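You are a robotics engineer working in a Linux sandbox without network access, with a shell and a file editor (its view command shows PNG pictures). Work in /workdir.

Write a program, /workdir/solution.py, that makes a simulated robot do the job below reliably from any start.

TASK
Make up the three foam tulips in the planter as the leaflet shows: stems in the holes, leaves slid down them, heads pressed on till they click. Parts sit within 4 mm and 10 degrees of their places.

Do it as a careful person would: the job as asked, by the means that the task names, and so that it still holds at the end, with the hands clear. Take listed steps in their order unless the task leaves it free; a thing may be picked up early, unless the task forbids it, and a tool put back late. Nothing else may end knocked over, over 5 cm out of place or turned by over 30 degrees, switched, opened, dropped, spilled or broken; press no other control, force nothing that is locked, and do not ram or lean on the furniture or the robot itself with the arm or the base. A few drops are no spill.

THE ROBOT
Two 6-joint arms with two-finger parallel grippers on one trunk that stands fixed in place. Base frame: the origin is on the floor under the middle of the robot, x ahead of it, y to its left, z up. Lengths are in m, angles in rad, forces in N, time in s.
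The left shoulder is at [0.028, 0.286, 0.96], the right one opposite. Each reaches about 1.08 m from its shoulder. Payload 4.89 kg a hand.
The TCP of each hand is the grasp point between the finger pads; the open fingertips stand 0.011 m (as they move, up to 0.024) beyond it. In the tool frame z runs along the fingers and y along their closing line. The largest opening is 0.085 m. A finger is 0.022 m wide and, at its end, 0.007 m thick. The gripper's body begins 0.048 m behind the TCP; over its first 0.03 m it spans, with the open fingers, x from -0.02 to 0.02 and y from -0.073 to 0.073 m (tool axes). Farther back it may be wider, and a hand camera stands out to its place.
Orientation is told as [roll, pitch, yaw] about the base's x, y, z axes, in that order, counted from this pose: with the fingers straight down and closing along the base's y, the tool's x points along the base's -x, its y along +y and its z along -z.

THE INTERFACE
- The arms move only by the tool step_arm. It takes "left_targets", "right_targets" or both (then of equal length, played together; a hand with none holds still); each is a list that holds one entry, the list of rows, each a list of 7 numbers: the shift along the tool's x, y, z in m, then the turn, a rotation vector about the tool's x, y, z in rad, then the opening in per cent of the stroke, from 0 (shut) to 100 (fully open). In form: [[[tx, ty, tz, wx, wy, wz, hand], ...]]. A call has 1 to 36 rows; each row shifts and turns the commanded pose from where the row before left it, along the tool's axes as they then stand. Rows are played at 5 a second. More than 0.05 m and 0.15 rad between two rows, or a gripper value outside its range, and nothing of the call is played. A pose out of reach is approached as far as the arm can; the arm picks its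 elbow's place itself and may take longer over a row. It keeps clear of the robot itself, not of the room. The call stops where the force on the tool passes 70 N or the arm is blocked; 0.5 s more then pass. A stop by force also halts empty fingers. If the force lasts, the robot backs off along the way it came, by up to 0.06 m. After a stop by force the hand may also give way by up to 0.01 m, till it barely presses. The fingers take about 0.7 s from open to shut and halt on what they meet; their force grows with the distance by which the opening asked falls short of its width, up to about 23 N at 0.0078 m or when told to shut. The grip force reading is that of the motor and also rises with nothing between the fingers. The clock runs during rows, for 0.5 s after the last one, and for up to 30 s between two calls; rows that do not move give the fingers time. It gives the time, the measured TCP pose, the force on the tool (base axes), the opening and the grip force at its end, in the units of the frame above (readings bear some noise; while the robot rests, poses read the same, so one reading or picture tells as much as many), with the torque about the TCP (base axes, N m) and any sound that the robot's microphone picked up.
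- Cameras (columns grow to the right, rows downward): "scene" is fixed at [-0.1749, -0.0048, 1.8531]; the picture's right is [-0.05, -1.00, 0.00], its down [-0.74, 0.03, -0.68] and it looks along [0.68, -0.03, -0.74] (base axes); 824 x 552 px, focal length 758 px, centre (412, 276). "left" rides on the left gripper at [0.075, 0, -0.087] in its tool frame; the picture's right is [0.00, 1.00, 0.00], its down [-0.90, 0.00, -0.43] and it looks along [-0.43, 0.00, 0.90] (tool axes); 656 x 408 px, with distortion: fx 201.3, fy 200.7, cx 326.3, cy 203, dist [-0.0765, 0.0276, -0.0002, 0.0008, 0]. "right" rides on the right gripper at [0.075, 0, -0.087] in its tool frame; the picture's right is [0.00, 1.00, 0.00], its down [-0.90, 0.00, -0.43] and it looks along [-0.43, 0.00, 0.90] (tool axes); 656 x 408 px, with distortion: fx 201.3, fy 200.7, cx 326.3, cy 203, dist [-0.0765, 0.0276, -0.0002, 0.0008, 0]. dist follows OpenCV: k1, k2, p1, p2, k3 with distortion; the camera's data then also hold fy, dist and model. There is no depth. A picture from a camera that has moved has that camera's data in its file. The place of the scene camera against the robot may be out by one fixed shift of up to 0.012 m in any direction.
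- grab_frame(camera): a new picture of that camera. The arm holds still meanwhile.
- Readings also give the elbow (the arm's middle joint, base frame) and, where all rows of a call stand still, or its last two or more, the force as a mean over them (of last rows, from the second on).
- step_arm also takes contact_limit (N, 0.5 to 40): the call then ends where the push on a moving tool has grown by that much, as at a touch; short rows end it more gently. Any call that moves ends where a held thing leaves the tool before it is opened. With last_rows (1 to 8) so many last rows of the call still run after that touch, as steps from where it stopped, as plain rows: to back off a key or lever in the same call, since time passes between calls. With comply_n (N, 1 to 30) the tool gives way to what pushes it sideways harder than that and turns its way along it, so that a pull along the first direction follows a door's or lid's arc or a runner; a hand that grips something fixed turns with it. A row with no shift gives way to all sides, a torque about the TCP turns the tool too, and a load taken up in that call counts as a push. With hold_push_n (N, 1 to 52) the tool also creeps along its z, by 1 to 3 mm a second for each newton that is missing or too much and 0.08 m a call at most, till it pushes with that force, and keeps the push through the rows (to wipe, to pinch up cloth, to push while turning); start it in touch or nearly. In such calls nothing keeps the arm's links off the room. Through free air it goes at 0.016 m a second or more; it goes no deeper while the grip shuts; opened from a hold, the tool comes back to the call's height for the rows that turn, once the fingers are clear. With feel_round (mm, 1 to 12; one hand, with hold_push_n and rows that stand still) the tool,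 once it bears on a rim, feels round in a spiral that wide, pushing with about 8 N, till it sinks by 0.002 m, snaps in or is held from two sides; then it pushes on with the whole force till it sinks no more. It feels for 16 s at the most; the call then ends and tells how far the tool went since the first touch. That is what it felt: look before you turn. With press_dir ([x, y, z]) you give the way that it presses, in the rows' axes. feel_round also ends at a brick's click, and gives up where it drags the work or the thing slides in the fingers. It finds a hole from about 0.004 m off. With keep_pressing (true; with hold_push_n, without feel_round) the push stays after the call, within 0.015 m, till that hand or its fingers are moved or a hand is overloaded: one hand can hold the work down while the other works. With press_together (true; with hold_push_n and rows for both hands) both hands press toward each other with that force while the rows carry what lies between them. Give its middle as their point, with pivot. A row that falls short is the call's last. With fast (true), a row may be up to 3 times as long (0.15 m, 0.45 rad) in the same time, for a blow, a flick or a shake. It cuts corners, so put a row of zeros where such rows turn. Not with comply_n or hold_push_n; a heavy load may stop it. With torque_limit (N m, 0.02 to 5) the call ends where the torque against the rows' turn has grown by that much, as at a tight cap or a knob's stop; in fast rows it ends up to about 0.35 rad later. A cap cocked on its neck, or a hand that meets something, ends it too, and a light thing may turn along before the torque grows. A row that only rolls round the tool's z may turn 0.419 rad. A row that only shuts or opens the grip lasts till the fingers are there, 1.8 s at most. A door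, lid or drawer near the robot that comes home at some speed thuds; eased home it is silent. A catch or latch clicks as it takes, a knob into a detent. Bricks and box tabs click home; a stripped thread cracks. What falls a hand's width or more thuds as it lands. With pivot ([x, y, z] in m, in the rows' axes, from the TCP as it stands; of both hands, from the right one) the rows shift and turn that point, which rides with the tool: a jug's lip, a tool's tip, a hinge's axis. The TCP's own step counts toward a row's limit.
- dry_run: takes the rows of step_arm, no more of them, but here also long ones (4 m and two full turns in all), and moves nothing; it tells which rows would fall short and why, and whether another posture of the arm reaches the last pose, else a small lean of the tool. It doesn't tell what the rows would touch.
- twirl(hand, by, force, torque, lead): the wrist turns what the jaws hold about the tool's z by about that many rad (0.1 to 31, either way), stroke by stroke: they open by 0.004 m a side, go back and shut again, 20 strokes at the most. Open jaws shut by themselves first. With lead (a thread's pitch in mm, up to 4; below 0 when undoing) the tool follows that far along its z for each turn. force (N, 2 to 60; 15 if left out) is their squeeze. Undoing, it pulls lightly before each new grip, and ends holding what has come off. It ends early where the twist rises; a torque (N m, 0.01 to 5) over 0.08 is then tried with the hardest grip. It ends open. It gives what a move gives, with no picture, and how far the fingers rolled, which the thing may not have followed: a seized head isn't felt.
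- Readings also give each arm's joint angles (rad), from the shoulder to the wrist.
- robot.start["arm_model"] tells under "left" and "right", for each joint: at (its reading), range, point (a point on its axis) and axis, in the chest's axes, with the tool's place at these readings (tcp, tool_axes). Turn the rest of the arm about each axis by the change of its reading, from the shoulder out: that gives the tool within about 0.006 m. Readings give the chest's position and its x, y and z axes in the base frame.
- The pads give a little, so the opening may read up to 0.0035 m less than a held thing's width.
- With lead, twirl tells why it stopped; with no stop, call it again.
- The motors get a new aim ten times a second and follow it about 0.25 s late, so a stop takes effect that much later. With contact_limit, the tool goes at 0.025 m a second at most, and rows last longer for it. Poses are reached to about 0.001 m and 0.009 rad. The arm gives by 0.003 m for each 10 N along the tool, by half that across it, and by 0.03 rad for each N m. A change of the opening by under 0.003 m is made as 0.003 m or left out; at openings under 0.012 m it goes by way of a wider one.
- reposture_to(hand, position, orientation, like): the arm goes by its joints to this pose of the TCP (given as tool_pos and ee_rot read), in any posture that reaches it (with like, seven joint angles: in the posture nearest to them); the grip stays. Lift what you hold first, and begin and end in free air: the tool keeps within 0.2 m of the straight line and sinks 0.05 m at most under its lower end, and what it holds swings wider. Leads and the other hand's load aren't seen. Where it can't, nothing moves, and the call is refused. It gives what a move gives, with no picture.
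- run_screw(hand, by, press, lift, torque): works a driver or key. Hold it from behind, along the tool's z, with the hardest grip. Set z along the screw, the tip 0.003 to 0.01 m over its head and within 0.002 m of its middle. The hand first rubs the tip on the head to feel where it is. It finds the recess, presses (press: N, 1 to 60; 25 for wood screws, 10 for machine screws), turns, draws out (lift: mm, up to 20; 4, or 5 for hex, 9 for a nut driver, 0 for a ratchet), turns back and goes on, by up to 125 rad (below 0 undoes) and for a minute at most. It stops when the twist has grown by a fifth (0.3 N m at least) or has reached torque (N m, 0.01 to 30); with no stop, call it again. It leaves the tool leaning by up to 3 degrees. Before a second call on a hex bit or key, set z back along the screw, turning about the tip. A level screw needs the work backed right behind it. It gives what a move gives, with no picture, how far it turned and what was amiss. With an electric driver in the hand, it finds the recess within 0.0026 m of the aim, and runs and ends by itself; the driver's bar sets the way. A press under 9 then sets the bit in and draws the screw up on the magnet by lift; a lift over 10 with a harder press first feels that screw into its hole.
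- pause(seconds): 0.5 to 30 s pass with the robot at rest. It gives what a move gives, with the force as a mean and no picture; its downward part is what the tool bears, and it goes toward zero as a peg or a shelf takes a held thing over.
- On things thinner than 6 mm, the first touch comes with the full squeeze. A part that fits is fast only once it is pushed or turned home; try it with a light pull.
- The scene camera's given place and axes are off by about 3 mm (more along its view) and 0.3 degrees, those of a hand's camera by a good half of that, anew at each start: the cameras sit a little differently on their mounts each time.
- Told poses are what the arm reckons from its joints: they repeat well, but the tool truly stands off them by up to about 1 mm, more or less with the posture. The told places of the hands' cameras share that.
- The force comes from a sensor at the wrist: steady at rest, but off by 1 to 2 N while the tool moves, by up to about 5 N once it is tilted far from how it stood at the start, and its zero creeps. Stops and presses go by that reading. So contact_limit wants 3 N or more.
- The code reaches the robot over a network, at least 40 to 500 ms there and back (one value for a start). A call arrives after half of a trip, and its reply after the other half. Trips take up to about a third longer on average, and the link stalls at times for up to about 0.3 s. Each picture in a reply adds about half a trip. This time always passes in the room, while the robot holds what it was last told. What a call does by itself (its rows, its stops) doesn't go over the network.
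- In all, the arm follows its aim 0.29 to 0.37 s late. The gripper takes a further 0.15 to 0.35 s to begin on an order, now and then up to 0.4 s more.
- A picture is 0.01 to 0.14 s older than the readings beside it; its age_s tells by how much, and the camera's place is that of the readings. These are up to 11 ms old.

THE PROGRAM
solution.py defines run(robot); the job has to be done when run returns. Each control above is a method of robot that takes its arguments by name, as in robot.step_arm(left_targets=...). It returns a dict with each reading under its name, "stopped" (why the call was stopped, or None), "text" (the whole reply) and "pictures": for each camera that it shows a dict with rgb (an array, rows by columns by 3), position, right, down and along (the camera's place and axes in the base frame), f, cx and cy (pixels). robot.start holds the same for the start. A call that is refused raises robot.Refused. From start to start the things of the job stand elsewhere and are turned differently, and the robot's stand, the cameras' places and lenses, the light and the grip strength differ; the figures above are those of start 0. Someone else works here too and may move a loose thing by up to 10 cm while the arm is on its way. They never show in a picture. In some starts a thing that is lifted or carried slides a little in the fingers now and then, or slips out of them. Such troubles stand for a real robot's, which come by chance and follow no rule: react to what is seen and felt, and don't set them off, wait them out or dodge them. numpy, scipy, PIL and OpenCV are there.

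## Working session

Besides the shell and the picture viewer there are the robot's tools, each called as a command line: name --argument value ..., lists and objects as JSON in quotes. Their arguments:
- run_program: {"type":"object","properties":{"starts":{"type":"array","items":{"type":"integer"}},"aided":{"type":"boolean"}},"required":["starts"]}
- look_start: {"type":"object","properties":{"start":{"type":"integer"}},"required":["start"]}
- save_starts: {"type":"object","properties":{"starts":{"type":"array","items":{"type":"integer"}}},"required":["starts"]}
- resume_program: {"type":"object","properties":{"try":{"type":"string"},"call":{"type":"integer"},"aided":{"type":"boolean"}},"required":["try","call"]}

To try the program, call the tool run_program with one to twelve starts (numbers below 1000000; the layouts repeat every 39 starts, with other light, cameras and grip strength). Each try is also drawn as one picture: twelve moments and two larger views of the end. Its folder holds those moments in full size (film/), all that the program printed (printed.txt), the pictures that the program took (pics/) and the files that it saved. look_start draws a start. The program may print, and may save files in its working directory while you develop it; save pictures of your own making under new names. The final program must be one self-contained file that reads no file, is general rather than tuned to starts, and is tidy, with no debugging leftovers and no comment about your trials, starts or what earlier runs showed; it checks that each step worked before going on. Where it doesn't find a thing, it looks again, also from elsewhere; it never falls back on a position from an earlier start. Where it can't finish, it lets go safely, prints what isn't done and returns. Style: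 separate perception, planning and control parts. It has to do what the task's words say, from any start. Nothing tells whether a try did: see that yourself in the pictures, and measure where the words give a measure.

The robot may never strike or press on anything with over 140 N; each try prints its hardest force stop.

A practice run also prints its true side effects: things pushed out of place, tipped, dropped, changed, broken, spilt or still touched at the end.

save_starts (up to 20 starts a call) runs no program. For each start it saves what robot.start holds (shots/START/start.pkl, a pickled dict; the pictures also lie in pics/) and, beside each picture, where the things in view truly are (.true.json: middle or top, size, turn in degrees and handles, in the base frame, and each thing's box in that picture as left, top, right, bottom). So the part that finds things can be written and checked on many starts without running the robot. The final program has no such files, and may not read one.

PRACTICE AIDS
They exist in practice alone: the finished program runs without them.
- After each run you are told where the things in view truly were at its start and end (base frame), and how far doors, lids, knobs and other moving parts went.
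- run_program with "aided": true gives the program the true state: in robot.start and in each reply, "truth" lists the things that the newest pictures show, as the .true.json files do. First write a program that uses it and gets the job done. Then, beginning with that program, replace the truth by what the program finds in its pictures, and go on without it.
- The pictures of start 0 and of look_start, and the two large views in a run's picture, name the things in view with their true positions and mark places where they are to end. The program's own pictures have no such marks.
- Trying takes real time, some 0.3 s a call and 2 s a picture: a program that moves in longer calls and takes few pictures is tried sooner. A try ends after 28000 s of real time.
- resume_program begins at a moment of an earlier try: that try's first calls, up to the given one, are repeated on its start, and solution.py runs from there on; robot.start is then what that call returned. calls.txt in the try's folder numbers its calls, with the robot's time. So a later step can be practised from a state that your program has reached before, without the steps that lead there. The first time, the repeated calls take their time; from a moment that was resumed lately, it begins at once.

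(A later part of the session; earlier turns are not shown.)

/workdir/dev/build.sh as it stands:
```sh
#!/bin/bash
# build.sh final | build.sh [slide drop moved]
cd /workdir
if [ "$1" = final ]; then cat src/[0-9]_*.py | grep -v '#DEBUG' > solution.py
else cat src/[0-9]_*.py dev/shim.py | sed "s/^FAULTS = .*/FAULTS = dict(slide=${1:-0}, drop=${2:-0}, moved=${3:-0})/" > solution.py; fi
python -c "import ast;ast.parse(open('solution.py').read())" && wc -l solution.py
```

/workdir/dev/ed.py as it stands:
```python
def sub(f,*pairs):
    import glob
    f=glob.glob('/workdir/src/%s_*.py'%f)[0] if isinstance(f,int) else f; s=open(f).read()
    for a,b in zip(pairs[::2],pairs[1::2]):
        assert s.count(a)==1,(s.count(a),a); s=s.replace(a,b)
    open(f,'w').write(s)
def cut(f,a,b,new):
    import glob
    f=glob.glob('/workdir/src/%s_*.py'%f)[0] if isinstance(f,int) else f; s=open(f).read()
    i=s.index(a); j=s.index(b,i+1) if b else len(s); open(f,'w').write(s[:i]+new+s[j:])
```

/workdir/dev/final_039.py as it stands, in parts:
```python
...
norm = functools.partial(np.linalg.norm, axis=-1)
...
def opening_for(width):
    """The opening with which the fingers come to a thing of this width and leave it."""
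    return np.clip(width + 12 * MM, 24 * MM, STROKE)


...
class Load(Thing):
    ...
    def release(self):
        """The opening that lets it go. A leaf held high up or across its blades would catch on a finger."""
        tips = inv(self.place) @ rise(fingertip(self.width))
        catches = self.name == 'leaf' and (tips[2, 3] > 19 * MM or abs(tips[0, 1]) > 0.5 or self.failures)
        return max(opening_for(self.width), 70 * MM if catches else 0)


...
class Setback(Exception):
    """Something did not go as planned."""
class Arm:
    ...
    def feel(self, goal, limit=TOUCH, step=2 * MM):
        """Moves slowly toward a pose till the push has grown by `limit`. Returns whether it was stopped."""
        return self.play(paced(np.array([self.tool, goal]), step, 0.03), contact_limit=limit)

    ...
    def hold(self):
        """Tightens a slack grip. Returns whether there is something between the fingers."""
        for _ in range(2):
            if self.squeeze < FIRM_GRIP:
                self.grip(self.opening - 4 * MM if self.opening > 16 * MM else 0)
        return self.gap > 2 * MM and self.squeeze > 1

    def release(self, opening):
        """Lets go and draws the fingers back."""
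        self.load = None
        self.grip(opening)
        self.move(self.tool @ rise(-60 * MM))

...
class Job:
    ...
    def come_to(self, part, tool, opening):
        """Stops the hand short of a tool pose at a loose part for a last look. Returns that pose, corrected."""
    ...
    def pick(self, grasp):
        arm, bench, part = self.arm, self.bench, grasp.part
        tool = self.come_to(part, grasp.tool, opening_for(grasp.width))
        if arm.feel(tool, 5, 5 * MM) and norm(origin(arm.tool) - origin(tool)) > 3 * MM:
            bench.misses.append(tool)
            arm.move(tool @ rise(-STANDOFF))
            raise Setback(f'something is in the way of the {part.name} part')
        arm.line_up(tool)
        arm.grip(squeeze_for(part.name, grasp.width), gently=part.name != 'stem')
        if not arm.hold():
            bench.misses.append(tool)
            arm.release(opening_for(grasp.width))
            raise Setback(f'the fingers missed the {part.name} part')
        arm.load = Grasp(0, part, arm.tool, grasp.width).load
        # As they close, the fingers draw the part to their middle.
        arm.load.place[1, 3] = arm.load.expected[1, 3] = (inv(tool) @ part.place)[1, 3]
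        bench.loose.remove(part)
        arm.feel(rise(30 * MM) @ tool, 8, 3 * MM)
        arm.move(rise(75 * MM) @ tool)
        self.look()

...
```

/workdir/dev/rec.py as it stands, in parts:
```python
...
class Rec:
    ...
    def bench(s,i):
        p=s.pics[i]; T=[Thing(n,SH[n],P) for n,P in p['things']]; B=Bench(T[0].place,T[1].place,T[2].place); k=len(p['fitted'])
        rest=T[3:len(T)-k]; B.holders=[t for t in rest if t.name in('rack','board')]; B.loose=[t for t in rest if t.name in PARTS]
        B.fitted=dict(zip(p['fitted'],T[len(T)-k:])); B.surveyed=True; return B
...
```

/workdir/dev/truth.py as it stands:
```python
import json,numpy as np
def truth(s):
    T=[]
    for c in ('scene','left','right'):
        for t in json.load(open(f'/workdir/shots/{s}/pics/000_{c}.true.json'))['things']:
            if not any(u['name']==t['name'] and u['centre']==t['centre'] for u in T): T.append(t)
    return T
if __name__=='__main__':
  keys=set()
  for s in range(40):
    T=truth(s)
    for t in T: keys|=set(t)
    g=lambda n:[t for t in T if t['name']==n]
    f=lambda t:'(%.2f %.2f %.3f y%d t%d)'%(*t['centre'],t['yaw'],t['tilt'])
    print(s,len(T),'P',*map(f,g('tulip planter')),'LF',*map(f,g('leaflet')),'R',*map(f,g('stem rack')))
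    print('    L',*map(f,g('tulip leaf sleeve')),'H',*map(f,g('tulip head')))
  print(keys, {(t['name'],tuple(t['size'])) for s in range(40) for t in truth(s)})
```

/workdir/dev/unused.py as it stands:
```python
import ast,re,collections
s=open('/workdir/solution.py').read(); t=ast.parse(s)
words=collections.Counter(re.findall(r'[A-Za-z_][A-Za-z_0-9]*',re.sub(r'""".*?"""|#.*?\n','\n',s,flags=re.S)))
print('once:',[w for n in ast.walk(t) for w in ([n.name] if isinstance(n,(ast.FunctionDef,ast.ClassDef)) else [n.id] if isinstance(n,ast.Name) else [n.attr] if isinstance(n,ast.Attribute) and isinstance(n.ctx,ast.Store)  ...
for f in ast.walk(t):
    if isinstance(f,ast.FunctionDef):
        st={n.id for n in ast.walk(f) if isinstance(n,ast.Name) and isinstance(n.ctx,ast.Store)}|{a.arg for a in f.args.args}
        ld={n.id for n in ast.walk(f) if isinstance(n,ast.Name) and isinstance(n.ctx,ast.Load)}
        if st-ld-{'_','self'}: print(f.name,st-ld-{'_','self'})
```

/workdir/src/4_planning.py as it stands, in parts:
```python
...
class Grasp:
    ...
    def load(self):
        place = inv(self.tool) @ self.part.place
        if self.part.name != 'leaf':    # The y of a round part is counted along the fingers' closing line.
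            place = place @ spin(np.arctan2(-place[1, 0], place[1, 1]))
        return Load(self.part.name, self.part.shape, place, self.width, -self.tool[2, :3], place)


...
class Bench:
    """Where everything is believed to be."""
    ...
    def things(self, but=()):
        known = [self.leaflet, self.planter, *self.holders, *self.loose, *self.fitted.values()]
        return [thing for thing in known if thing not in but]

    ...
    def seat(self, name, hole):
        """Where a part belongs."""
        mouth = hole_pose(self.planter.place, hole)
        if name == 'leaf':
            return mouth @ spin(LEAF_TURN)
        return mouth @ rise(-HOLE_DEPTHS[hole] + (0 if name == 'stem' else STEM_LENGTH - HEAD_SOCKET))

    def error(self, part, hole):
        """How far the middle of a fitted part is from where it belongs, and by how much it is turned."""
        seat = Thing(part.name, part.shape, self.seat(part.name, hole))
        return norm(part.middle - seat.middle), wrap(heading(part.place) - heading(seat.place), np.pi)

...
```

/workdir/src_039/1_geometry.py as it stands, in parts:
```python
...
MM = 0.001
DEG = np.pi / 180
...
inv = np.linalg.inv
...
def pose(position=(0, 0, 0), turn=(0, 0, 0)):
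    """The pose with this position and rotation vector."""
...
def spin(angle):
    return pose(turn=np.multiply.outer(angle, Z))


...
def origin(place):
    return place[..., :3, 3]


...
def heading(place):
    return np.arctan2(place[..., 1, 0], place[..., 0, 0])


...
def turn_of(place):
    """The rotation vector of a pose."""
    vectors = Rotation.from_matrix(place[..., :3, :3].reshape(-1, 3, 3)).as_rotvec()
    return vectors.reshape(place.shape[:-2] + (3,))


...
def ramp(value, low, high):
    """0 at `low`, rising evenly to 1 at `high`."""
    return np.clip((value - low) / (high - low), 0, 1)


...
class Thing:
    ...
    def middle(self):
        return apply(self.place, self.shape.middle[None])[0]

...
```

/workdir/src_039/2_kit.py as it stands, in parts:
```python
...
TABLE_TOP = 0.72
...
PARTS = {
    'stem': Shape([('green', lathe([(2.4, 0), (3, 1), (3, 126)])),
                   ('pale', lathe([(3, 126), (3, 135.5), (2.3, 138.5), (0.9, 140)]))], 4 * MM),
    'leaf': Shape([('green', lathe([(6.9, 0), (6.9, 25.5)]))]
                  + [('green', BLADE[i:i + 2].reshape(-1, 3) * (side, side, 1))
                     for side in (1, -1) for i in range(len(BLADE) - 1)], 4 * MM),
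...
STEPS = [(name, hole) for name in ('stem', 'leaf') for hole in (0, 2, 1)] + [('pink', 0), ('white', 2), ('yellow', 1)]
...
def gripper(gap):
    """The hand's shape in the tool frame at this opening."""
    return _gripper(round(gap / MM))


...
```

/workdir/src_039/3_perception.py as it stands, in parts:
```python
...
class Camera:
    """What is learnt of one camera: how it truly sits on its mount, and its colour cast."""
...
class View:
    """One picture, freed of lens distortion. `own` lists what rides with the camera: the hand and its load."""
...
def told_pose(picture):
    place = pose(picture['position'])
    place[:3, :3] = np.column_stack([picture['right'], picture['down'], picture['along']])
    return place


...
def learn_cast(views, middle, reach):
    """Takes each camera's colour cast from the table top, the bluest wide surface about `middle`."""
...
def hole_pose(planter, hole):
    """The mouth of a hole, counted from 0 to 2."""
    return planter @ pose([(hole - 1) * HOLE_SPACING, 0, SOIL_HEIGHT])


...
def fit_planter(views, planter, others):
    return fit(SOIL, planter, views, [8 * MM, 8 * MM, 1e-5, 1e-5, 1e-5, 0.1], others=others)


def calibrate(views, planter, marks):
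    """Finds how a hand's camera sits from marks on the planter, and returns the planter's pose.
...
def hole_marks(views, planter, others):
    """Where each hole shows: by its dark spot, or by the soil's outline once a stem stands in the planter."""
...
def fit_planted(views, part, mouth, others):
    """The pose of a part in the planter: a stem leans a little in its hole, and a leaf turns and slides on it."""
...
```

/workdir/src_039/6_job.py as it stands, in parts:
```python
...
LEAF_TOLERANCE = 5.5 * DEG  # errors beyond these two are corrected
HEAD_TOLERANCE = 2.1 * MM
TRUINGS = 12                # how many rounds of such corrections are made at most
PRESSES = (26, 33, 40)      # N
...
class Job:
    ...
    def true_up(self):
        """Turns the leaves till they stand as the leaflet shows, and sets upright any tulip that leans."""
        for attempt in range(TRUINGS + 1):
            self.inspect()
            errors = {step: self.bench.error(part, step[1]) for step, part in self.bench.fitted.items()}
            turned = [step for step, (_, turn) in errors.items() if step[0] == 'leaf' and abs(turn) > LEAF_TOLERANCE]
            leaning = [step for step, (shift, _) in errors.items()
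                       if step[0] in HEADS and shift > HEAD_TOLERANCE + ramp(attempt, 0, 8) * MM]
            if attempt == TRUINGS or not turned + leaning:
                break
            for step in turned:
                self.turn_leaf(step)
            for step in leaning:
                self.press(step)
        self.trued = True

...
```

View /workdir/runs/039_start215/film.png

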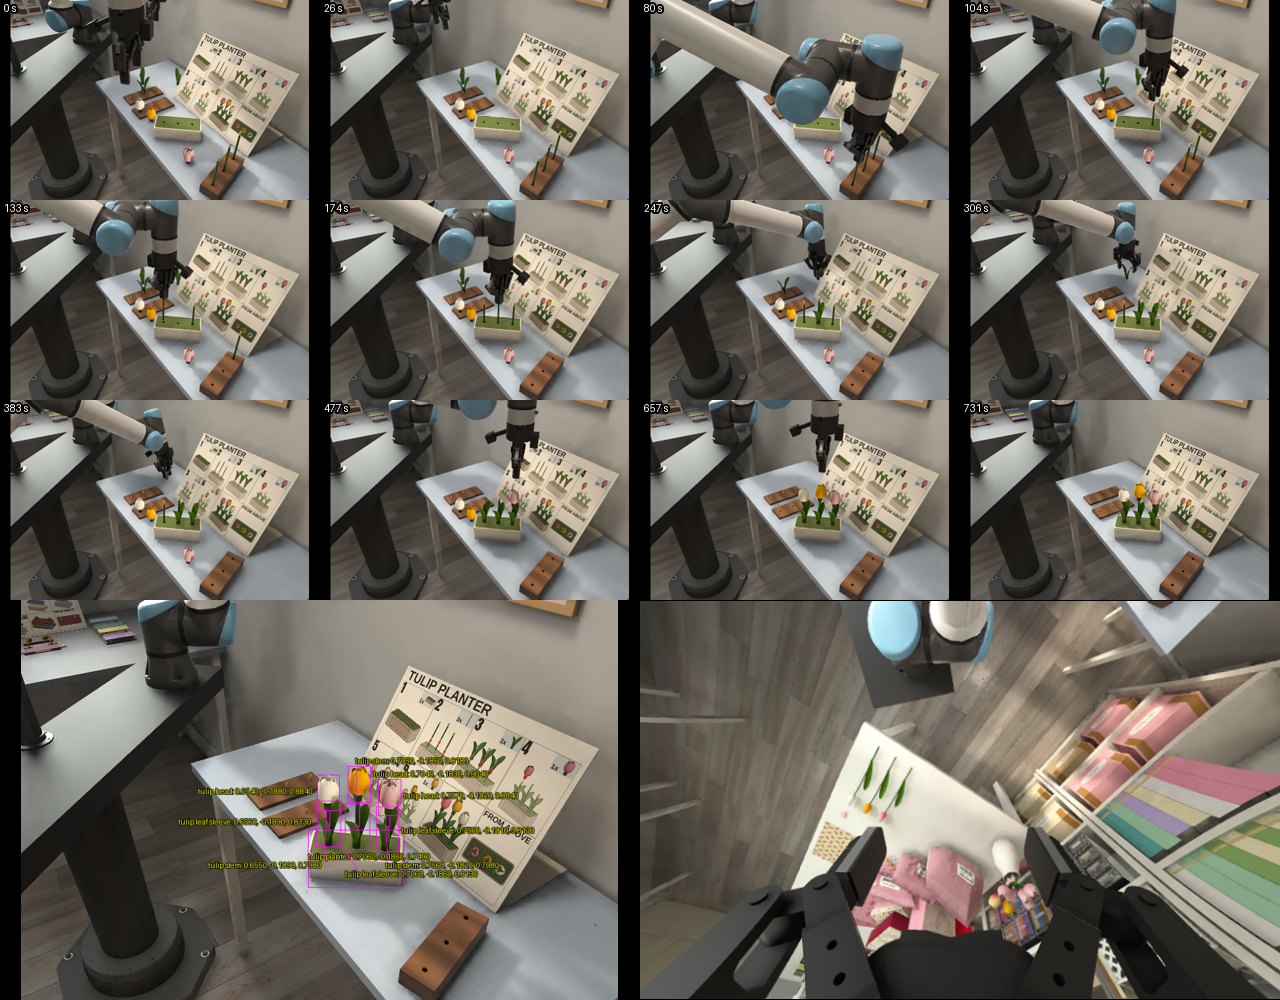

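```bash
cd /workdir; cat dev/rec.py | head -70; cat dev/lib.py | head -60; ls runs/039_start215/pics | grep png | tr '\n' ' '; cat runs/039_start215/pics/378_right.json
```

```text
from lib import *
SH={'table':TABLE,'leaflet':LEAFLET,'planter':PLANTER,'rack':RACK,'board':BOARD,**PARTS}
class FakeArm:
    def __init__(s,st,side):
        s.model=ArmModel(st,side); s.tool=tool_of(st,side); s.joints=np.array(st[side+'_joint angles'])[s.model.used]; s.gap=.085; s.side=side; s.load=None
    def goto(s,T,q=None):
        s.tool=T; s.joints=s.model.solve(T[None])[0][0] if q is None else q
class Rec:
    def __init__(s,d):
        d=glob.glob('/workdir/runs/'+d)[0]; s.r=pickle.load(open(d+'/rec.pkl','rb')); s.pics=s.r['pics']; s.start=s.r['start']; s.cams={c:Camera() for c in('scene','left','right')}
    def view(s,i,own=True):
        p=s.pics[i]; p['rgb']=cv2.imdecode(p['png'],1); c=p['side']; cam=s.cams[c]
        if own and c!='scene':
            q=[q for q in s.pics if q['side']==c][-1]
            if 'seat' in q: cam.seat=q['seat']; cam.cast=q['cast']
        hand=[] if c=='scene' else [Thing('hand',gripper(p.get('gap',.085)),p['tool'] if 'tool' in p else tool_of(s.start,c))]
        v=View(p,cam,hand); v.p=p; return v
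    def bench(s,i):
        p=s.pics[i]; T=[Thing(n,SH[n],P) for n,P in p['things']]; B=Bench(T[0].place,T[1].place,T[2].place); k=len(p['fitted'])
        rest=T[3:len(T)-k]; B.holders=[t for t in rest if t.name in('rack','board')]; B.loose=[t for t in rest if t.name in PARTS]
        B.fitted=dict(zip(p['fitted'],T[len(T)-k:])); B.surveyed=True; return B
    def planner(s,i):
        p=s.pics[i]; w=p['side']; o='left' if w=='right' else 'right'; A={k:FakeArm(s.start,k) for k in(w,o)}
        q=A[o].model.parked; A[o].goto(A[o].model.tools(q[None])[0],q); A[w].goto(p['tool']); A[w].gap=p['gap']
        return Planner(A[w],A[o],s.bench(i))
def why(P,tool,gap,close=()):
    q,st=P.model.solve(tool[None]); hand=gripper(gap); out={'strain':round(float(st[0]),1),'all':round(float(P.clearance(tool[None],q,gap,close)[0])*1e3,1)}
    out['floor']=round((apply(tool,np.vstack(hand.corners))[:,2].min()-TABLE_TOP)*1e3,1)
    balls=P.model.balls(q)[0]
    for t in P.bench.things():
        pts=apply(inv(tool),t.cloud); d=hand.distance(pts); b=(cKDTree(t.cloud).query(balls)[0]-P.model.ball_radii).min()
        if d.min()<.012: out[t.name+'@']=(round(d.min()*1e3,1),np.round(pts[d.argmin()]*1e3).tolist())
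        if b<.025: out[t.name+'_arm']=round(b*1e3)
    out['trunk']=round(float((TRUNK.distance(balls[8:])-P.model.ball_radii[8:]).min())*1e3)
    return {k:(float(v) if isinstance(v,np.floating) else v) for k,v in out.items()}
import sys,glob,pickle,time,os
for f in sorted(glob.glob('/workdir/src/[0-9]_*.py')): exec(compile(open(f).read(),f,'exec'))
import cam as C
log=lambda *a:None
from truth import truth
np.set_printoptions(precision=2,suppress=True,linewidth=170)
def tool_of(r,side): return pose(r[side+'_tool_pos'],Rotation.from_euler('xyz',r[side+'_ee_rot']).as_rotvec())@DOWN
def start_views(s):
    st=pickle.load(open(f'/workdir/shots/{s}/start.pkl','rb')); cams={c:Camera() for c in st['pictures']}
    return st,cams,[View(p,cams[c],[] if c=='scene' else [Thing('hand',gripper(.085),tool_of(st,c))]) for c,p in st['pictures'].items()]
def tpose(t,h): return pose(np.array(t['centre'])-Z*h)@spin(t['yaw']*DEG)
def overlay(view,items,k=4,r=45,centre=None,others=(),gamma=.8):
    c=view.project(items[0].middle if centre is None else centre); M=np.array([[-1/k,0,c[0]+r],[0,-1/k,c[1]+r]])
    im=cv2.warpAffine((255*(view.rgb/255)**gamma).astype(np.uint8),M,(int(2*r*k),)*2,flags=cv2.INTER_CUBIC|cv2.WARP_INVERSE_MAP)
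    for t in items:
        pts,n,col=outline(view,t.shape,t.place,others)
        for q in (c+r-view.project(pts))*k: cv2.circle(im,tuple(np.round(q).astype(int)),1,(255,0,0),-1)
    return im
000_left.png 000_right.png 000_scene.png 006_right.png 008_right.png 011_right.png 013_right.png 016_right.png 019_right.png 022_right.png 024_right.png 027_right.png 031_right.png 042_right.png 045_right.png 047_right.png 059_right.png 061_right.png 069_right.png 072_right.png 074_right.png 085_right.png 087_right.png 094_right.png 097_right.png 099_right.png 110_right.png 114_right.png 121_right.png 125_right.png 127_right.png 134_right.png 138_right.png 147_right.png 149_right.png 152_right.png 159_right.png 163_right.png 170_right.png 182_right.png 185_right.png 187_right.png 189_right.png 191_right.png 194_right.png 197_right.png 199_right.png 202_right.png 205_right.png 214_right.png 216_right.png 219_right.png 225_right.png 227_right.png 230_right.png 232_right.png 235_right.png 242_right.png 244_right.png 246_right.png 253_right.png 257_right.png 266_right.png 273_right.png 275_right.png 277_right.png 283_right.png 287_right.png 296_right.png 304_right.png 306_right.png 308_right.png 316_right.png 319_right.png 328_right.png 330_right.png 333_right.png 335_right.png 343_right.png 345_right.png 347_right.png 350_right.png 358_right.png 360_right.png 362_right.png 364_right.png 374_right.png 376_right.png 378_right.png {"position": [0.6231, -0.1877, 1.0915], "right": [0.0003, 1.0, 0.0039], "down": [0.8621, -0.0022, 0.5066], "along": [0.5066, 0.0033, -0.8621], "f": 201.3, "cx": 326.3, "cy": 203.0, "fy": 200.7, "dist": [-0.0765, 0.0276, -0.0002, 0.0008, 0], "model": "radial", "age_s": 0.033}
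```

```bash
cd /workdir; cat > dev/t100.py <<'E'
from lib import *
import json
from PIL import Image
d='/workdir/runs/'+sys.argv[1]+'/pics/'; side=sys.argv[2]; px,py,yaw=map(float,sys.argv[3:6])
cam=Camera()
names=sorted(f[:3] for f in os.listdir(d) if f.endswith(side+'.png'))[1:]
def V(n,gap):
    p=json.load(open(d+f'{n}_{side}.json')); p['rgb']=np.array(Image.open(d+f'{n}_{side}.png').convert('RGB'))
    P=told_pose(p); 
    M=pose([0.075,0,-0.087]); M[:3,:3]=np.column_stack([[0,1,0],[-.9,0,-.4359],[-.4359,0,.9]])
    return View(p,cam,[Thing('hand',gripper(gap),P@inv(M))])
views=[V(n,.085) for n in names[:9]]
planter=pose([px,py,TABLE_TOP])@spin(yaw*DEG)
learn_cast(views,origin(planter),.2)
planter,q=fit_planter(views,planter,[])
marks=hole_marks(views,planter,[]); planter=calibrate(views,planter,marks)
print(len(marks),'planter',origin(planter)*1e3,heading(planter)/DEG,'seat',origin(cam.seat)*1e3,turn_of(cam.seat)/DEG)
B=Bench(np.eye(4),pose([5,5,0]),planter)
for st in STEPS: B.fitted[st]=Thing(st[0],PARTS[st[0]],B.seat(*st))
for grp in sys.argv[6:]:
    vs=[V(n,0) for n in grp.split(',')]
    pl,q=fit_planter(vs,planter,B.fitted.values()); out=f'{grp} planter {origin(pl)[:2]*1e3} {q:.2f}'
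    for st in STEPS[3:]:
        t=B.fitted[st]; t.place,q=fit_planted(vs,t,hole_pose(planter,st[1]),B.things([t]))
        if st[1]==1 or st[0]!='leaf': out+=f' | {st[0]} {t.middle[:2]*1e3} {B.error(t,st[1])[0]*1e3:.1f} q{q:.2f}'
    print(out)
E
cd dev; python t100.py 039_start215 right .706 -.186 -175 304,306,308 328,330,333 335 343,345,347 350 358,360,362 364 374,376,378 374 376 378
```

```text
27 planter [ 705.79 -186.13  719.98] -175.381182834428 seat [2.81 2.17 4.54] [ 0.07 -0.06  0.  ]
304,306,308 planter [ 706.14 -185.45] 0.85 | leaf [ 705.94 -186.34] 1.5 q0.75 | pink [ 755.48 -181.48] 0.6 q0.45 | white [ 655.32 -188.56] 1.7 q0.77 | yellow [ 706.83 -186.  ] 1.0 q0.07
328,330,333 planter [ 705.75 -185.59] 0.87 | leaf [ 706.8  -186.21] 1.0 q0.77 | pink [ 757.   -182.26] 1.4 q0.78 | white [ 655.86 -189.06] 1.2 q0.61 | yellow [ 709.41 -187.61] 3.9 q0.80
335 planter [ 705.64 -185.66] 0.83 | leaf [ 706.84 -185.95] 1.1 q0.74 | pink [ 756.09 -182.62] 0.7 q0.65 | white [ 655.33 -188.65] 1.7 q0.80 | yellow [ 708.97 -186.88] 3.3 q0.75
343,345,347 planter [ 705.87 -185.73] 0.89 | leaf [ 707.   -186.23] 1.4 q0.79 | pink [ 756.79 -182.47] 1.2 q0.77 | white [ 655.7  -189.01] 1.3 q0.63 | yellow [ 710.33 -187.44] 4.8 q0.81
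350 planter [ 705.63 -185.65] 0.84 | leaf [ 707.12 -185.97] 1.5 q0.76 | pink [ 756.29 -182.49] 0.8 q0.67 | white [ 655.33 -188.26] 2.1 q0.78 | yellow [ 710.13 -186.18] 4.4 q0.73
358,360,362 planter [ 705.93 -185.6 ] 0.87 | leaf [ 707.03 -186.35] 1.9 q0.76 | pink [ 756.96 -182.39] 1.4 q0.76 | white [ 655.43 -188.83] 1.6 q0.61 | yellow [ 709.33 -187.46] 3.9 q0.80
364 planter [ 705.36 -185.82] 0.82 | leaf [ 706.87 -186.01] 2.0 q0.75 | pink [ 756.04 -182.46] 0.6 q0.61 | white [ 655.13 -188.6 ] 1.9 q0.80 | yellow [ 709.06 -186.75] 3.5 q0.74
374,376,378 planter [ 705.79 -185.67] 0.85 | leaf [ 706.99 -186.19] 2.2 q0.66 | pink [ 756.81 -182.47] 1.3 q0.75 | white [ 655.54 -189.18] 1.5 q0.61 | yellow [ 705.39 -184.19] 2.4 q0.80
374 planter [ 705.95 -185.44] 0.86 | leaf [ 707.07 -186.37] 2.5 q0.73 | pink [ 756.59 -182.06] 1.0 q0.69 | white [ 655.88 -188.65] 1.8 q0.44 | yellow [ 705.38 -183.75] 2.7 q0.83
376 planter [ 706.48 -185.65] 0.81 | leaf [ 706.98 -186.83] 2.4 q0.59 | pink [ 757.33 -182.56] 1.8 q0.71 | white [ 656.37 -189.81] 1.2 q0.72 | yellow [ 705.66 -184.91] 1.8 q0.75
378 planter [ 705.63 -185.84] 0.76 | leaf [ 707.11 -186.1 ] 2.5 q0.66 | pink [ 756.41 -182.52] 1.0 q0.72 | white [ 655.07 -188.57] 2.1 q0.75 | yellow [ 705.37 -183.87] 2.6 q0.74
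```

```bash
cd /workdir; cat runs/039_start216/printed.txt; awk 'NR>1{d=$2-p; if(d>9) print prev" -> "$0} {p=$2; prev=$0}' runs/039_start216/calls.txt | head -40; grep -v "step_arm$\|grab_frame$" runs/039_start216/calls.txt | head
```

```text
Setback: a move was stopped in row 14 (left hand): the held thing left the tool
Setback: the stem part is not in the hand
Setback: the fingers missed the stem part
Setback: a move was stopped in row 18 (left hand): the held thing left the tool
Setback: the stem part is not in the hand
Setback: the left arm fell short of its goal
Setback: the left arm fell short of its goal
Setback: a move was stopped in row 7 (left hand): the held thing left the tool
Setback: the white part is not in the hand
The three tulips are made up.
20 49.2 s grab_frame -> 21 73.9 s step_arm
84 196.1 s grab_frame -> 85 206.8 s step_arm
149 327.7 s grab_frame -> 150 340.2 s step_arm
187 431.8 s grab_frame -> 188 455.5 s step_arm
244 579.1 s grab_frame -> 245 590.6 s step_arm
272 642.2 s grab_frame -> 273 651.5 s step_arm
304 715.7 s grab_frame -> 305 726.6 s step_arm
333 792.7 s grab_frame -> 334 801.8 s step_arm
494 1194.2 s grab_frame -> 495 1204.5 s step_arm
```

View /workdir/runs/039_start216/film.png

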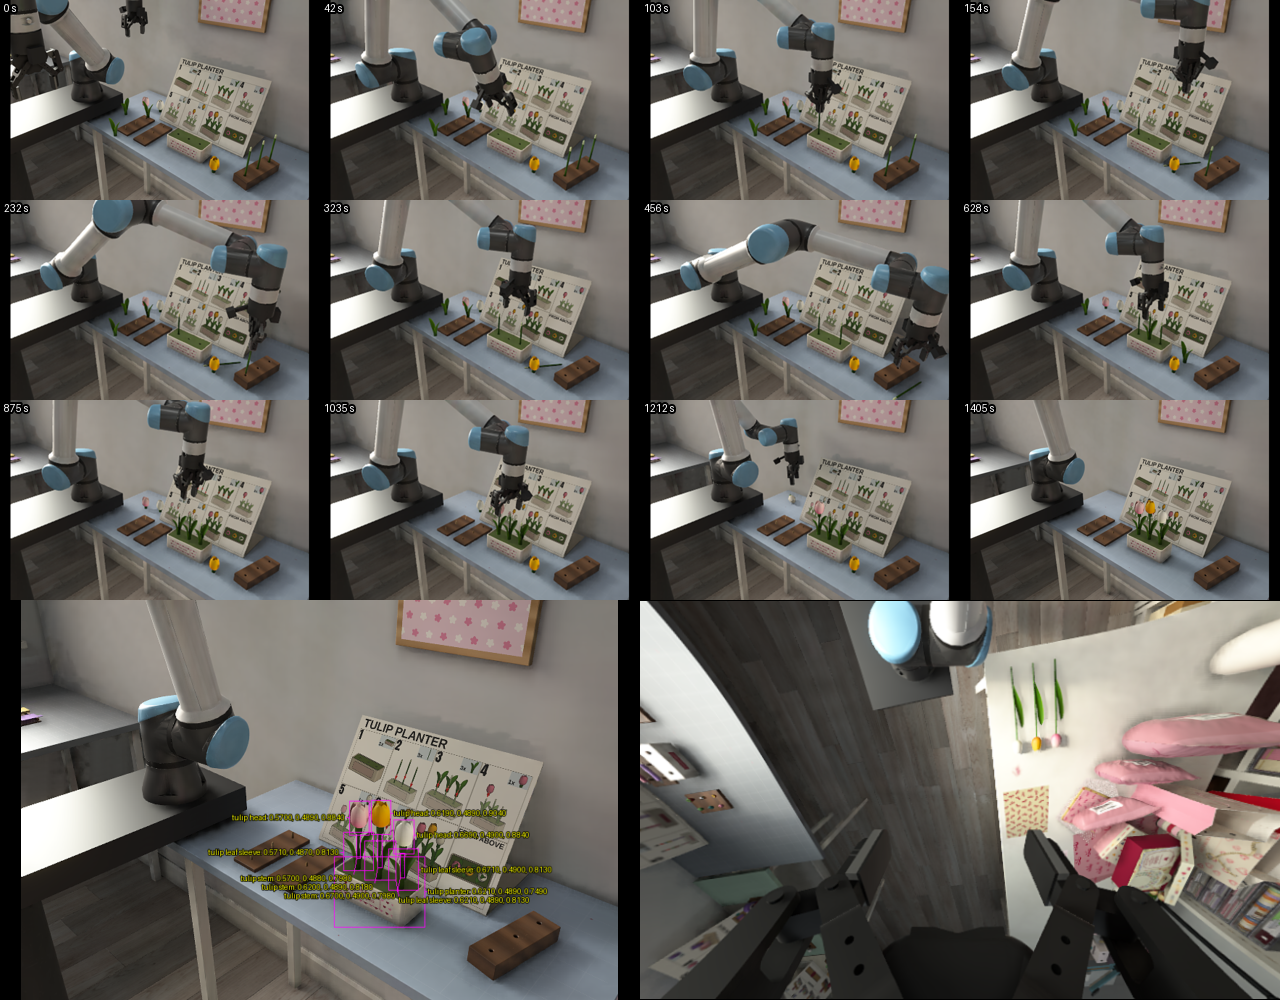

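```bash
cd /workdir; python - <<'E'
import sys
sys.path.insert(0,'dev')
from ed import *
sub(6, "HEAD_TOLERANCE = 2.1 * MM\nTRUINGS = 12 ", "HEAD_TOLERANCE = 2 * MM\nTRUINGS = 18 ",
 "shift > HEAD_TOLERANCE + ramp(attempt, 0, 8) * MM]", "shift > HEAD_TOLERANCE + ramp(attempt, 6, 14) * MM]")
E
grep -n "TRUINGS\|HEAD_TOL" src/6_job.py; dev/build.sh; cat dev/summ.sh; grep -n "def log_move" -A14 dev/shim.py
```

```text
8:HEAD_TOLERANCE = 2 * MM
9:TRUINGS = 18                # how many rounds of such corrections are made at most
546:        for attempt in range(TRUINGS + 1):
551:                       if step[0] in HEADS and shift > HEAD_TOLERANCE + ramp(attempt, 6, 14) * MM]
552:            if attempt == TRUINGS or not turned + leaning:
2349 solution.py
#!/bin/bash
# summ.sh RUN : short summary of each try's log
for d in /workdir/runs/$1_start*; do
  echo "== $(basename $d): calls $(tail -1 $d/log.txt | awk '{print $1, "real", $4, "cpu", $6}') picks $(grep -c PICK $d/log.txt) setdown $(grep -c 'SET DOWN' $d/log.txt) pinch $(grep -c PINCH $d/log.txt) touch $(grep -c TOUCH $d/log.txt) enter $(grep -c ENTER $d/log.txt) thud $(grep -c thud $d/log.txt) | $(tail -1 $d/printed.txt | cut -c1-100)"
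  grep -E 'SETBACK|STOP|EXC|FAULT' $d/log.txt | cut -c1-130 | head -${2:-12}
done
26:def log_move(arm, goal, reply, n, options):
27-    log('    mv', n, options.get('contact_limit', ''), 'e', (origin(arm.tool) - origin(goal)) / MM, norm(turn_of(inv(goal) @ arm.tool)) / DEG, 'F', np.array(reply[arm.side + '_wrist_force']),
28-        'gap', arm.gap / MM, reply[arm.side + '_grip_force'], 't', reply['clock'], (reply['stopped'] or '')[:75], reply.get('heard') or '', *([arm.side, 'q', arm.joints, reply['text'][:500]] if norm(origin(arm.tool) - origin(goal)) > .02 and not reply['stopped'] else []))
29-
30-
31-def log_presence(view, bench):
32-    log('  pres', *['%s:%s' % (t.name[:2], fmt(p)) for t in bench.things([bench.leaflet]) for p in [presence(view, t, bench.things([t]))] if p is not None])
33-
34-
35-def log_held(job, view, part, quality, share):
36-    REC['pics'][-1].update(prior=job.arm.load.place.copy(), held=part.place.copy(), name=part.name)
37-    log('  held', quality, share, job.arm.gap / MM, part, 'd', (origin(part.place) - origin(job.arm.held.place)) / MM)
38-
39-
40-def log_end(job):
```

run_program --starts '[216,215]'

```text
start 216: the program ran to its end; ended at 957 s after 394 calls; force stops 0; side effects: none; picture: runs/040_start216/film.png
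truly, at the start (base frame, m): tulip planter middle [0.621, 0.489, 0.749], turned 2.0 degrees; tulip stem middle [0.862, 0.474, 0.796], turned -13.0 degrees; tulip stem middle [0.877, 0.534, 0.796], turned -13.0 degrees; tulip stem middle [0.891, 0.595, 0.796], turned -13.0 degrees; tulip leaf sleeve middle [0.334, 0.555, 0.767], turned 7.0 degrees; tulip leaf sleeve middle [0.226, 0.513, 0.757], turned -67.0 degrees; tulip leaf sleeve middle [0.33, 0.364, 0.757], turned -172.0 degrees; tulip head middle [0.252, 0.622, 0.75], turned -138.0 degrees; tulip head middle [0.758, 0.453, 0.75], turned 64.0 degrees; tulip head middle [0.329, 0.645, 0.75], turned 26.0 degrees; leaf board middle [0.34, 0.476, 0.733], turned 0.0 degrees
truly, at the end (base frame, m): tulip planter middle [0.621, 0.489, 0.749], turned 2.0 degrees; tulip stem middle [0.62, 0.489, 0.818], turned 138.0 degrees; tulip stem middle [0.571, 0.487, 0.798], turned -9.0 degrees; tulip stem middle [0.671, 0.49, 0.798], turned -13.0 degrees; tulip leaf sleeve middle [0.571, 0.487, 0.813], turned -116.0 degrees; tulip leaf sleeve middle [0.671, 0.49, 0.813], turned 65.0 degrees; tulip leaf sleeve middle [0.621, 0.489, 0.813], turned 64.0 degrees; tulip head middle [0.57, 0.487, 0.884], turned 155.0 degrees; tulip head middle [0.619, 0.489, 0.904], turned 68.0 degrees; tulip head middle [0.672, 0.491, 0.884], turned -43.0 degrees
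Setback: a move was stopped in row 9 (left hand): the held thing left the tool
Setback: the leaf part is not in the hand
The three tulips are made up.

start 215: the program ran to its end; ended at 639 s after 293 calls; force stops 0; side effects: none; picture: runs/040_start215/film.png
truly, at the start (base frame, m): tulip planter middle [0.706, -0.186, 0.749], turned -175.0 degrees; tulip stem middle [0.841, -0.399, 0.796], turned -28.0 degrees; tulip stem middle [0.869, -0.344, 0.796], turned -28.0 degrees; tulip stem middle [0.898, -0.289, 0.796], turned -28.0 degrees; tulip leaf sleeve middle [0.513, 0.045, 0.767], turned 36.0 degrees; tulip leaf sleeve middle [0.482, 0.136, 0.757], turned -78.0 degrees; tulip leaf sleeve middle [0.65, 0.162, 0.757], turned 122.0 degrees; tulip head middle [0.76, -0.306, 0.75], turned -97.0 degrees; tulip head middle [0.593, -0.128, 0.75], turned -152.0 degrees; tulip head middle [0.537, -0.093, 0.76], turned -45.0 degrees; leaf board middle [0.516, 0.032, 0.733], turned -46.0 degrees; flower board middle [0.581, -0.049, 0.73], turned -45.0 degrees; stem rack middle [0.868, -0.344, 0.736], turned -28.0 degrees; leaflet middle [0.864, -0.029, 0.853], turned -44.0 degrees
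truly, at the end (base frame, m): tulip planter middle [0.706, -0.186, 0.749], turned -175.0 degrees; tulip stem middle [0.656, -0.19, 0.798], turned -8.0 degrees; tulip stem middle [0.756, -0.182, 0.798], turned -11.0 degrees; tulip stem middle [0.706, -0.186, 0.818], turned -13.0 degrees; tulip leaf sleeve middle [0.656, -0.189, 0.813], turned 66.0 degrees; tulip leaf sleeve middle [0.705, -0.186, 0.813], turned -115.0 degrees; tulip leaf sleeve middle [0.756, -0.181, 0.813], turned 64.0 degrees; tulip head middle [0.757, -0.182, 0.884], turned -82.0 degrees; tulip head middle [0.707, -0.186, 0.904], turned -161.0 degrees; tulip head middle [0.657, -0.19, 0.884], turned -59.0 degrees
The three tulips are made up.
```

```bash
cd /workdir; python - <<'E'
import json,os,numpy as np
d='runs/039_start216/'
P=sorted(f for f in os.listdir(d+'pics') if f.endswith('.json'))[3:]
C=[l.split() for l in open(d+'calls.txt') if 'grab_frame' in l]
print(len(P),len(C))
for f,c in zip(P,C):
    if 270<int(c[0])<500:
        p=json.load(open(d+'pics/'+f)); print(f[:3],c[0],c[1],np.round(p['position'],2),np.round(p['along'],1))
E
grep -h "mv" runs/040_start216/log.txt | awk '{print}' | grep " q " | cut -c1-600 | head
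```

```text
167 167
314 272 642.2 [0.69 0.47 0.97] [-0.5  0.1 -0.9]
317 275 655.2 [0.83 0.5  0.91] [-0.4  0.1 -0.9]
324 281 667.2 [0.83 0.5  0.92] [-0.4  0.2 -0.9]
327 284 677.2 [0.53 0.42 1.05] [ 0.2  0.4 -0.9]
329 286 679.9 [0.54 0.42 1.02] [ 0.2  0.4 -0.9]
337 294 693.4 [0.53 0.42 1.02] [ 0.2  0.4 -0.9]
341 297 702.9 [0.38 0.58 0.87] [-0.8 -0.3 -0.4]
348 304 715.7 [0.33 0.57 0.89] [-0.8 -0.4 -0.4]
362 317 759.1 [0.86 0.39 1.09] [-0.   0.5 -0.9]
364 319 762.2 [0.78 0.36 1.06] [-0.3  0.6 -0.8]
366 321 765.2 [0.61 0.36 1.06] [-0.3  0.6 -0.8]
368 323 768.1 [0.43 0.36 1.06] [-0.3  0.6 -0.8]
370 325 771.0 [0.33 0.43 1.06] [-0.6  0.3 -0.8]
372 327 778.8 [0.55 0.49 0.97] [ 0.5  0.  -0.9]
375 329 784.4 [0.62 0.33 0.91] [ 0.   0.9 -0.5]
377 331 787.9 [0.62 0.46 0.98] [ 0.   0.4 -0.9]
379 333 792.7 [0.69 0.47 0.97] [-0.5  0.1 -0.9]
382 336 808.6 [0.91 0.33 0.89] [ 0.3  0.6 -0.8]
389 343 821.2 [0.92 0.34 0.89] [ 0.3  0.6 -0.8]
393 346 834.2 [0.71 0.58 1.03] [-0.2 -0.6 -0.8]
395 348 836.8 [0.71 0.58 0.99] [-0.3 -0.6 -0.8]
401 354 848.0 [0.72 0.6  1.  ] [-0.3 -0.6 -0.8]
404 357 858.6 [0.62 0.42 1.04] [-0.   0.5 -0.9]
406 359 864.0 [0.55 0.49 1.04] [ 0.5  0.  -0.9]
408 361 872.4 [0.68 0.47 1.04] [-0.5  0.1 -0.9]
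419 371 894.3 [0.62 0.42 1.04] [ 0.   0.5 -0.9]
421 373 899.6 [0.55 0.49 1.04] [ 0.5  0.  -0.9]
423 375 908.0 [0.68 0.47 1.04] [-0.5  0.1 -0.9]
426 378 914.7 [0.39 0.57 0.86] [-0.8  0.3 -0.6]
433 384 927.2 [0.36 0.58 0.87] [-0.8  0.3 -0.6]
435 386 934.5 [0.65 0.41 1.01] [-0.6  0.6 -0.6]
437 388 937.4 [0.65 0.41 0.97] [-0.6  0.6 -0.6]
443 394 946.8 [0.67 0.39 0.99] [-0.6  0.6 -0.6]
446 397 951.6 [0.63 0.45 1.07] [-0.4  0.2 -0.9]
456 406 976.6 [0.18 0.66 0.86] [ 0.8 -0.1 -0.6]
463 413 991.4 [0.9  0.4  1.09] [ 0.   0.5 -0.9]
465 415 994.3 [0.72 0.39 1.09] [ 0.   0.5 -0.9]
467 417 997.3 [0.55 0.4  1.09] [-0.   0.5 -0.9]
469 419 1000.2 [0.37 0.39 1.09] [ 0.   0.5 -0.9]
471 421 1006.1 [0.2  0.46 1.1 ] [ 0.   0.4 -0.9]
474 424 1016.0 [0.55 0.49 0.97] [ 0.5 -0.  -0.9]
476 426 1021.9 [0.62 0.32 0.98] [ 0.   0.8 -0.6]
478 428 1026.9 [0.59 0.47 0.98] [ 0.3  0.2 -0.9]
481 430 1034.7 [0.69 0.47 0.97] [-0.5  0.1 -0.9]
485 434 1051.5 [0.18 0.67 0.86] [ 0.8 -0.1 -0.6]
492 441 1066.3 [0.83 0.36 1.06] [ 0.3  0.6 -0.8]
494 443 1069.2 [0.66 0.36 1.06] [ 0.3  0.6 -0.8]
496 445 1072.1 [0.48 0.36 1.06] [ 0.3  0.6 -0.8]
498 447 1075.1 [0.31 0.36 1.06] [ 0.3  0.6 -0.8]
500 449 1078.6 [0.23 0.53 1.11] [ 0.   0.2 -1. ]
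502 451 1084.5 [0.55 0.49 0.97] [ 0.5  0.  -0.9]
505 453 1090.5 [0.62 0.32 0.98] [ 0.   0.8 -0.6]
507 455 1095.5 [0.59 0.47 0.98] [ 0.3  0.2 -0.9]
509 457 1103.3 [0.69 0.47 0.97] [-0.5  0.1 -0.9]
513 461 1120.3 [0.19 0.7  0.86] [ 0.8 -0.3 -0.6]
521 469 1135.2 [0.22 0.68 0.87] [ 0.8 -0.3 -0.6]
524 472 1141.3 [0.22 0.68 1.03] [ 0.8 -0.3 -0.6]
531 478 1155.5 [0.86 0.39 1.08] [ 0.   0.5 -0.9]
533 480 1158.6 [0.78 0.36 1.06] [-0.3  0.6 -0.8]
535 482 1161.7 [0.61 0.36 1.06] [-0.3  0.6 -0.8]
537 484 1164.6 [0.43 0.36 1.06] [-0.3  0.6 -0.8]
539 486 1167.5 [0.33 0.43 1.06] [-0.6  0.3 -0.8]
541 488 1175.4 [0.55 0.49 0.97] [ 0.5  0.  -0.9]
543 490 1181.4 [0.62 0.32 0.98] [-0.   0.8 -0.6]
545 492 1186.4 [0.59 0.47 0.98] [ 0.3  0.2 -0.9]
547 494 1194.2 [0.69 0.47 0.97] [-0.5  0.1 -0.9]
549 496 1204.6 [0.3  0.65 0.91] [-0.6  0.3 -0.8]
552 498 1211.6 [0.16 0.67 0.92] [ 0.4  0.3 -0.9]
```

```bash
cd /workdir; sed -n 404,414p runs/039_start216/calls.txt; cat > solution.py <<'E'
def run(robot):
    print(robot.start['text'][:1500])
E
```

```text
404 968.4 s step_arm
405 976.5 s step_arm
406 976.6 s grab_frame
407 977.8 s step_arm
408 979.3 s step_arm
409 980.3 s step_arm
410 982.8 s step_arm
411 984.6 s step_arm
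412 991.3 s step_arm
413 991.4 s grab_frame
414 994.3 s step_arm
```

resume_program --try "039_start216" --call 409

```text
start 216: the program ran to its end; ended at 980 s after 0 calls; force stops 0; side effects: none; picture: runs/041_start216/film.png
truly, at the start (base frame, m): tulip planter middle [0.621, 0.489, 0.749], turned 2.0 degrees; tulip stem middle [0.862, 0.474, 0.796], turned -13.0 degrees; tulip stem middle [0.877, 0.534, 0.796], turned -13.0 degrees; tulip stem middle [0.891, 0.595, 0.796], turned -13.0 degrees; tulip leaf sleeve middle [0.334, 0.555, 0.767], turned 7.0 degrees; tulip leaf sleeve middle [0.226, 0.513, 0.757], turned -67.0 degrees; tulip leaf sleeve middle [0.33, 0.364, 0.757], turned -172.0 degrees; tulip head middle [0.252, 0.622, 0.75], turned -138.0 degrees; tulip head middle [0.758, 0.453, 0.75], turned 64.0 degrees; tulip head middle [0.329, 0.645, 0.75], turned 26.0 degrees; leaf board middle [0.34, 0.476, 0.733], turned 0.0 degrees
truly, at the end (base frame, m): tulip planter middle [0.621, 0.489, 0.749], turned 2.0 degrees; tulip stem middle [0.671, 0.49, 0.798], turned -8.0 degrees; tulip stem middle [0.57, 0.488, 0.798], turned 20.0 degrees; tulip stem middle [0.621, 0.488, 0.818], turned -162.0 degrees; tulip leaf sleeve middle [0.571, 0.487, 0.813], turned -117.0 degrees; tulip leaf sleeve middle [0.671, 0.49, 0.813], turned -109.0 degrees; tulip leaf sleeve middle [0.621, 0.488, 0.813], turned 63.0 degrees; tulip head middle [0.57, 0.488, 0.884], turned -156.0 degrees; tulip head middle [0.758, 0.453, 0.75], turned 64.0 degrees; tulip head middle [0.329, 0.645, 0.75], turned 26.0 degrees; leaf board middle [0.34, 0.476, 0.733], turned 0.0 degrees; flower board middle [0.445, 0.476, 0.73], turned 0.0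 degrees; leaflet middle [0.587, 0.682, 0.853], turned 1.0 degrees
clock: 980.3
left_tool_pos: [0.2939, 0.6494, 0.8129]
left_ee_rot: [0.005, -0.526, -0.124]
left_wrist_force: [2.3, -0.6, 0.1]
left_torque: [0.05, 0.32, 0.04]
left_finger_gap: 0.0467
left_grip_force: 0.2
left_joint angles: [-1.656, -0.106, 0.0, 2.775, 2.553, 1.058, -1.81]
left_elbow: [0.071, 0.3748, 1.3831]
left hand out of reach, approached as far as the arm can: row 1 (row 1: the arm would meet the robot's body; short by 0.009 m and 0.0 rad)
right_tool_pos: [0.1511, -0.6715, 1.441]
right_ee_rot: [0.005, 0.002, -1.747]
right_wrist_force: [0.7, 0.2, -0.4]
right_torque: [-0.04, 0.08, 0.0]
right_finger_gap: 0.0851
right_grip_force: 0.0
right_joint angles: [-1.754, -0.253, 0.0, 0.906, 0.651, 1.566, -0.007]
right_elbow: [0.0859, -0.316, 1.371]
left joints allow a turn about the tool's z of: [1.222, -4.712]
chest position: [-0.0001, 0.0, 0.9599]
chest axes: [[1.0, 0.0, 0.0], [0.0, 1.0, 0.0], [0.0, 0.0, 1.0]]
```

```bash
cd /workdir; python - <<'E'
import sys
sys.path.insert(0,'dev')
from ed import *
sub(6, """        tool = self.come_to(part, grasp.tool, opening_for(grasp.width))
        if arm.feel(tool, 5, 5 * MM) and norm(origin(arm.tool) - origin(tool)) > 3 * MM:
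            bench.misses.append(tool)
""", """        bench.misses.append(grasp.tool)     # It counts as a miss till the part is in the fingers.
        tool = self.come_to(part, grasp.tool, opening_for(grasp.width))
        if arm.feel(tool, 5, 5 * MM) and norm(origin(arm.tool) - origin(tool)) > 3 * MM:
""",
"""        if not arm.hold():
            bench.misses.append(tool)
            arm.release(opening_for(grasp.width))
            raise Setback(f'the fingers missed the {part.name} part')
""", """        if not arm.hold():
            arm.release(opening_for(grasp.width))
            raise Setback(f'the fingers missed the {part.name} part')
        bench.misses.pop()
""")
E
grep -n "misses" src/*.py; dev/build.sh final; awk 'length>120' solution.py; python dev/unused.py; diff solution.py dev/final_039.py; cp solution.py dev/final_042.py; cp -r src src_042
```

```text
src/1_geometry.py:150:        """At what multiple of each ray it enters each piece (inf where it misses)."""
src/4_planning.py:82:        self.misses = []    # the tool poses of grasps that have failed
src/4_planning.py:276:        for tool in self.bench.misses:
src/6_job.py:259:        bench.misses.append(grasp.tool)     # It counts as a miss till the part is in the fingers.
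src/6_job.py:269:        bench.misses.pop()
2187 solution.py
once: ['Exception', 'ValueError', 'filter', 'tuple', 'reversed']
1571,1572c1571,1572
< HEAD_TOLERANCE = 2 * MM
< TRUINGS = 18                # how many rounds of such corrections are made at most
---
> HEAD_TOLERANCE = 2.1 * MM
> TRUINGS = 12                # how many rounds of such corrections are made at most
1811d1810
<         bench.misses.append(grasp.tool)     # It counts as a miss till the part is in the fingers.
1813a1813
>             bench.misses.append(tool)
1818a1819
>             bench.misses.append(tool)
1821d1821
<         bench.misses.pop()
2091c2091
<                        if step[0] in HEADS and shift > HEAD_TOLERANCE + ramp(attempt, 6, 14) * MM]
---
>                        if step[0] in HEADS and shift > HEAD_TOLERANCE + ramp(attempt, 0, 8) * MM]
```

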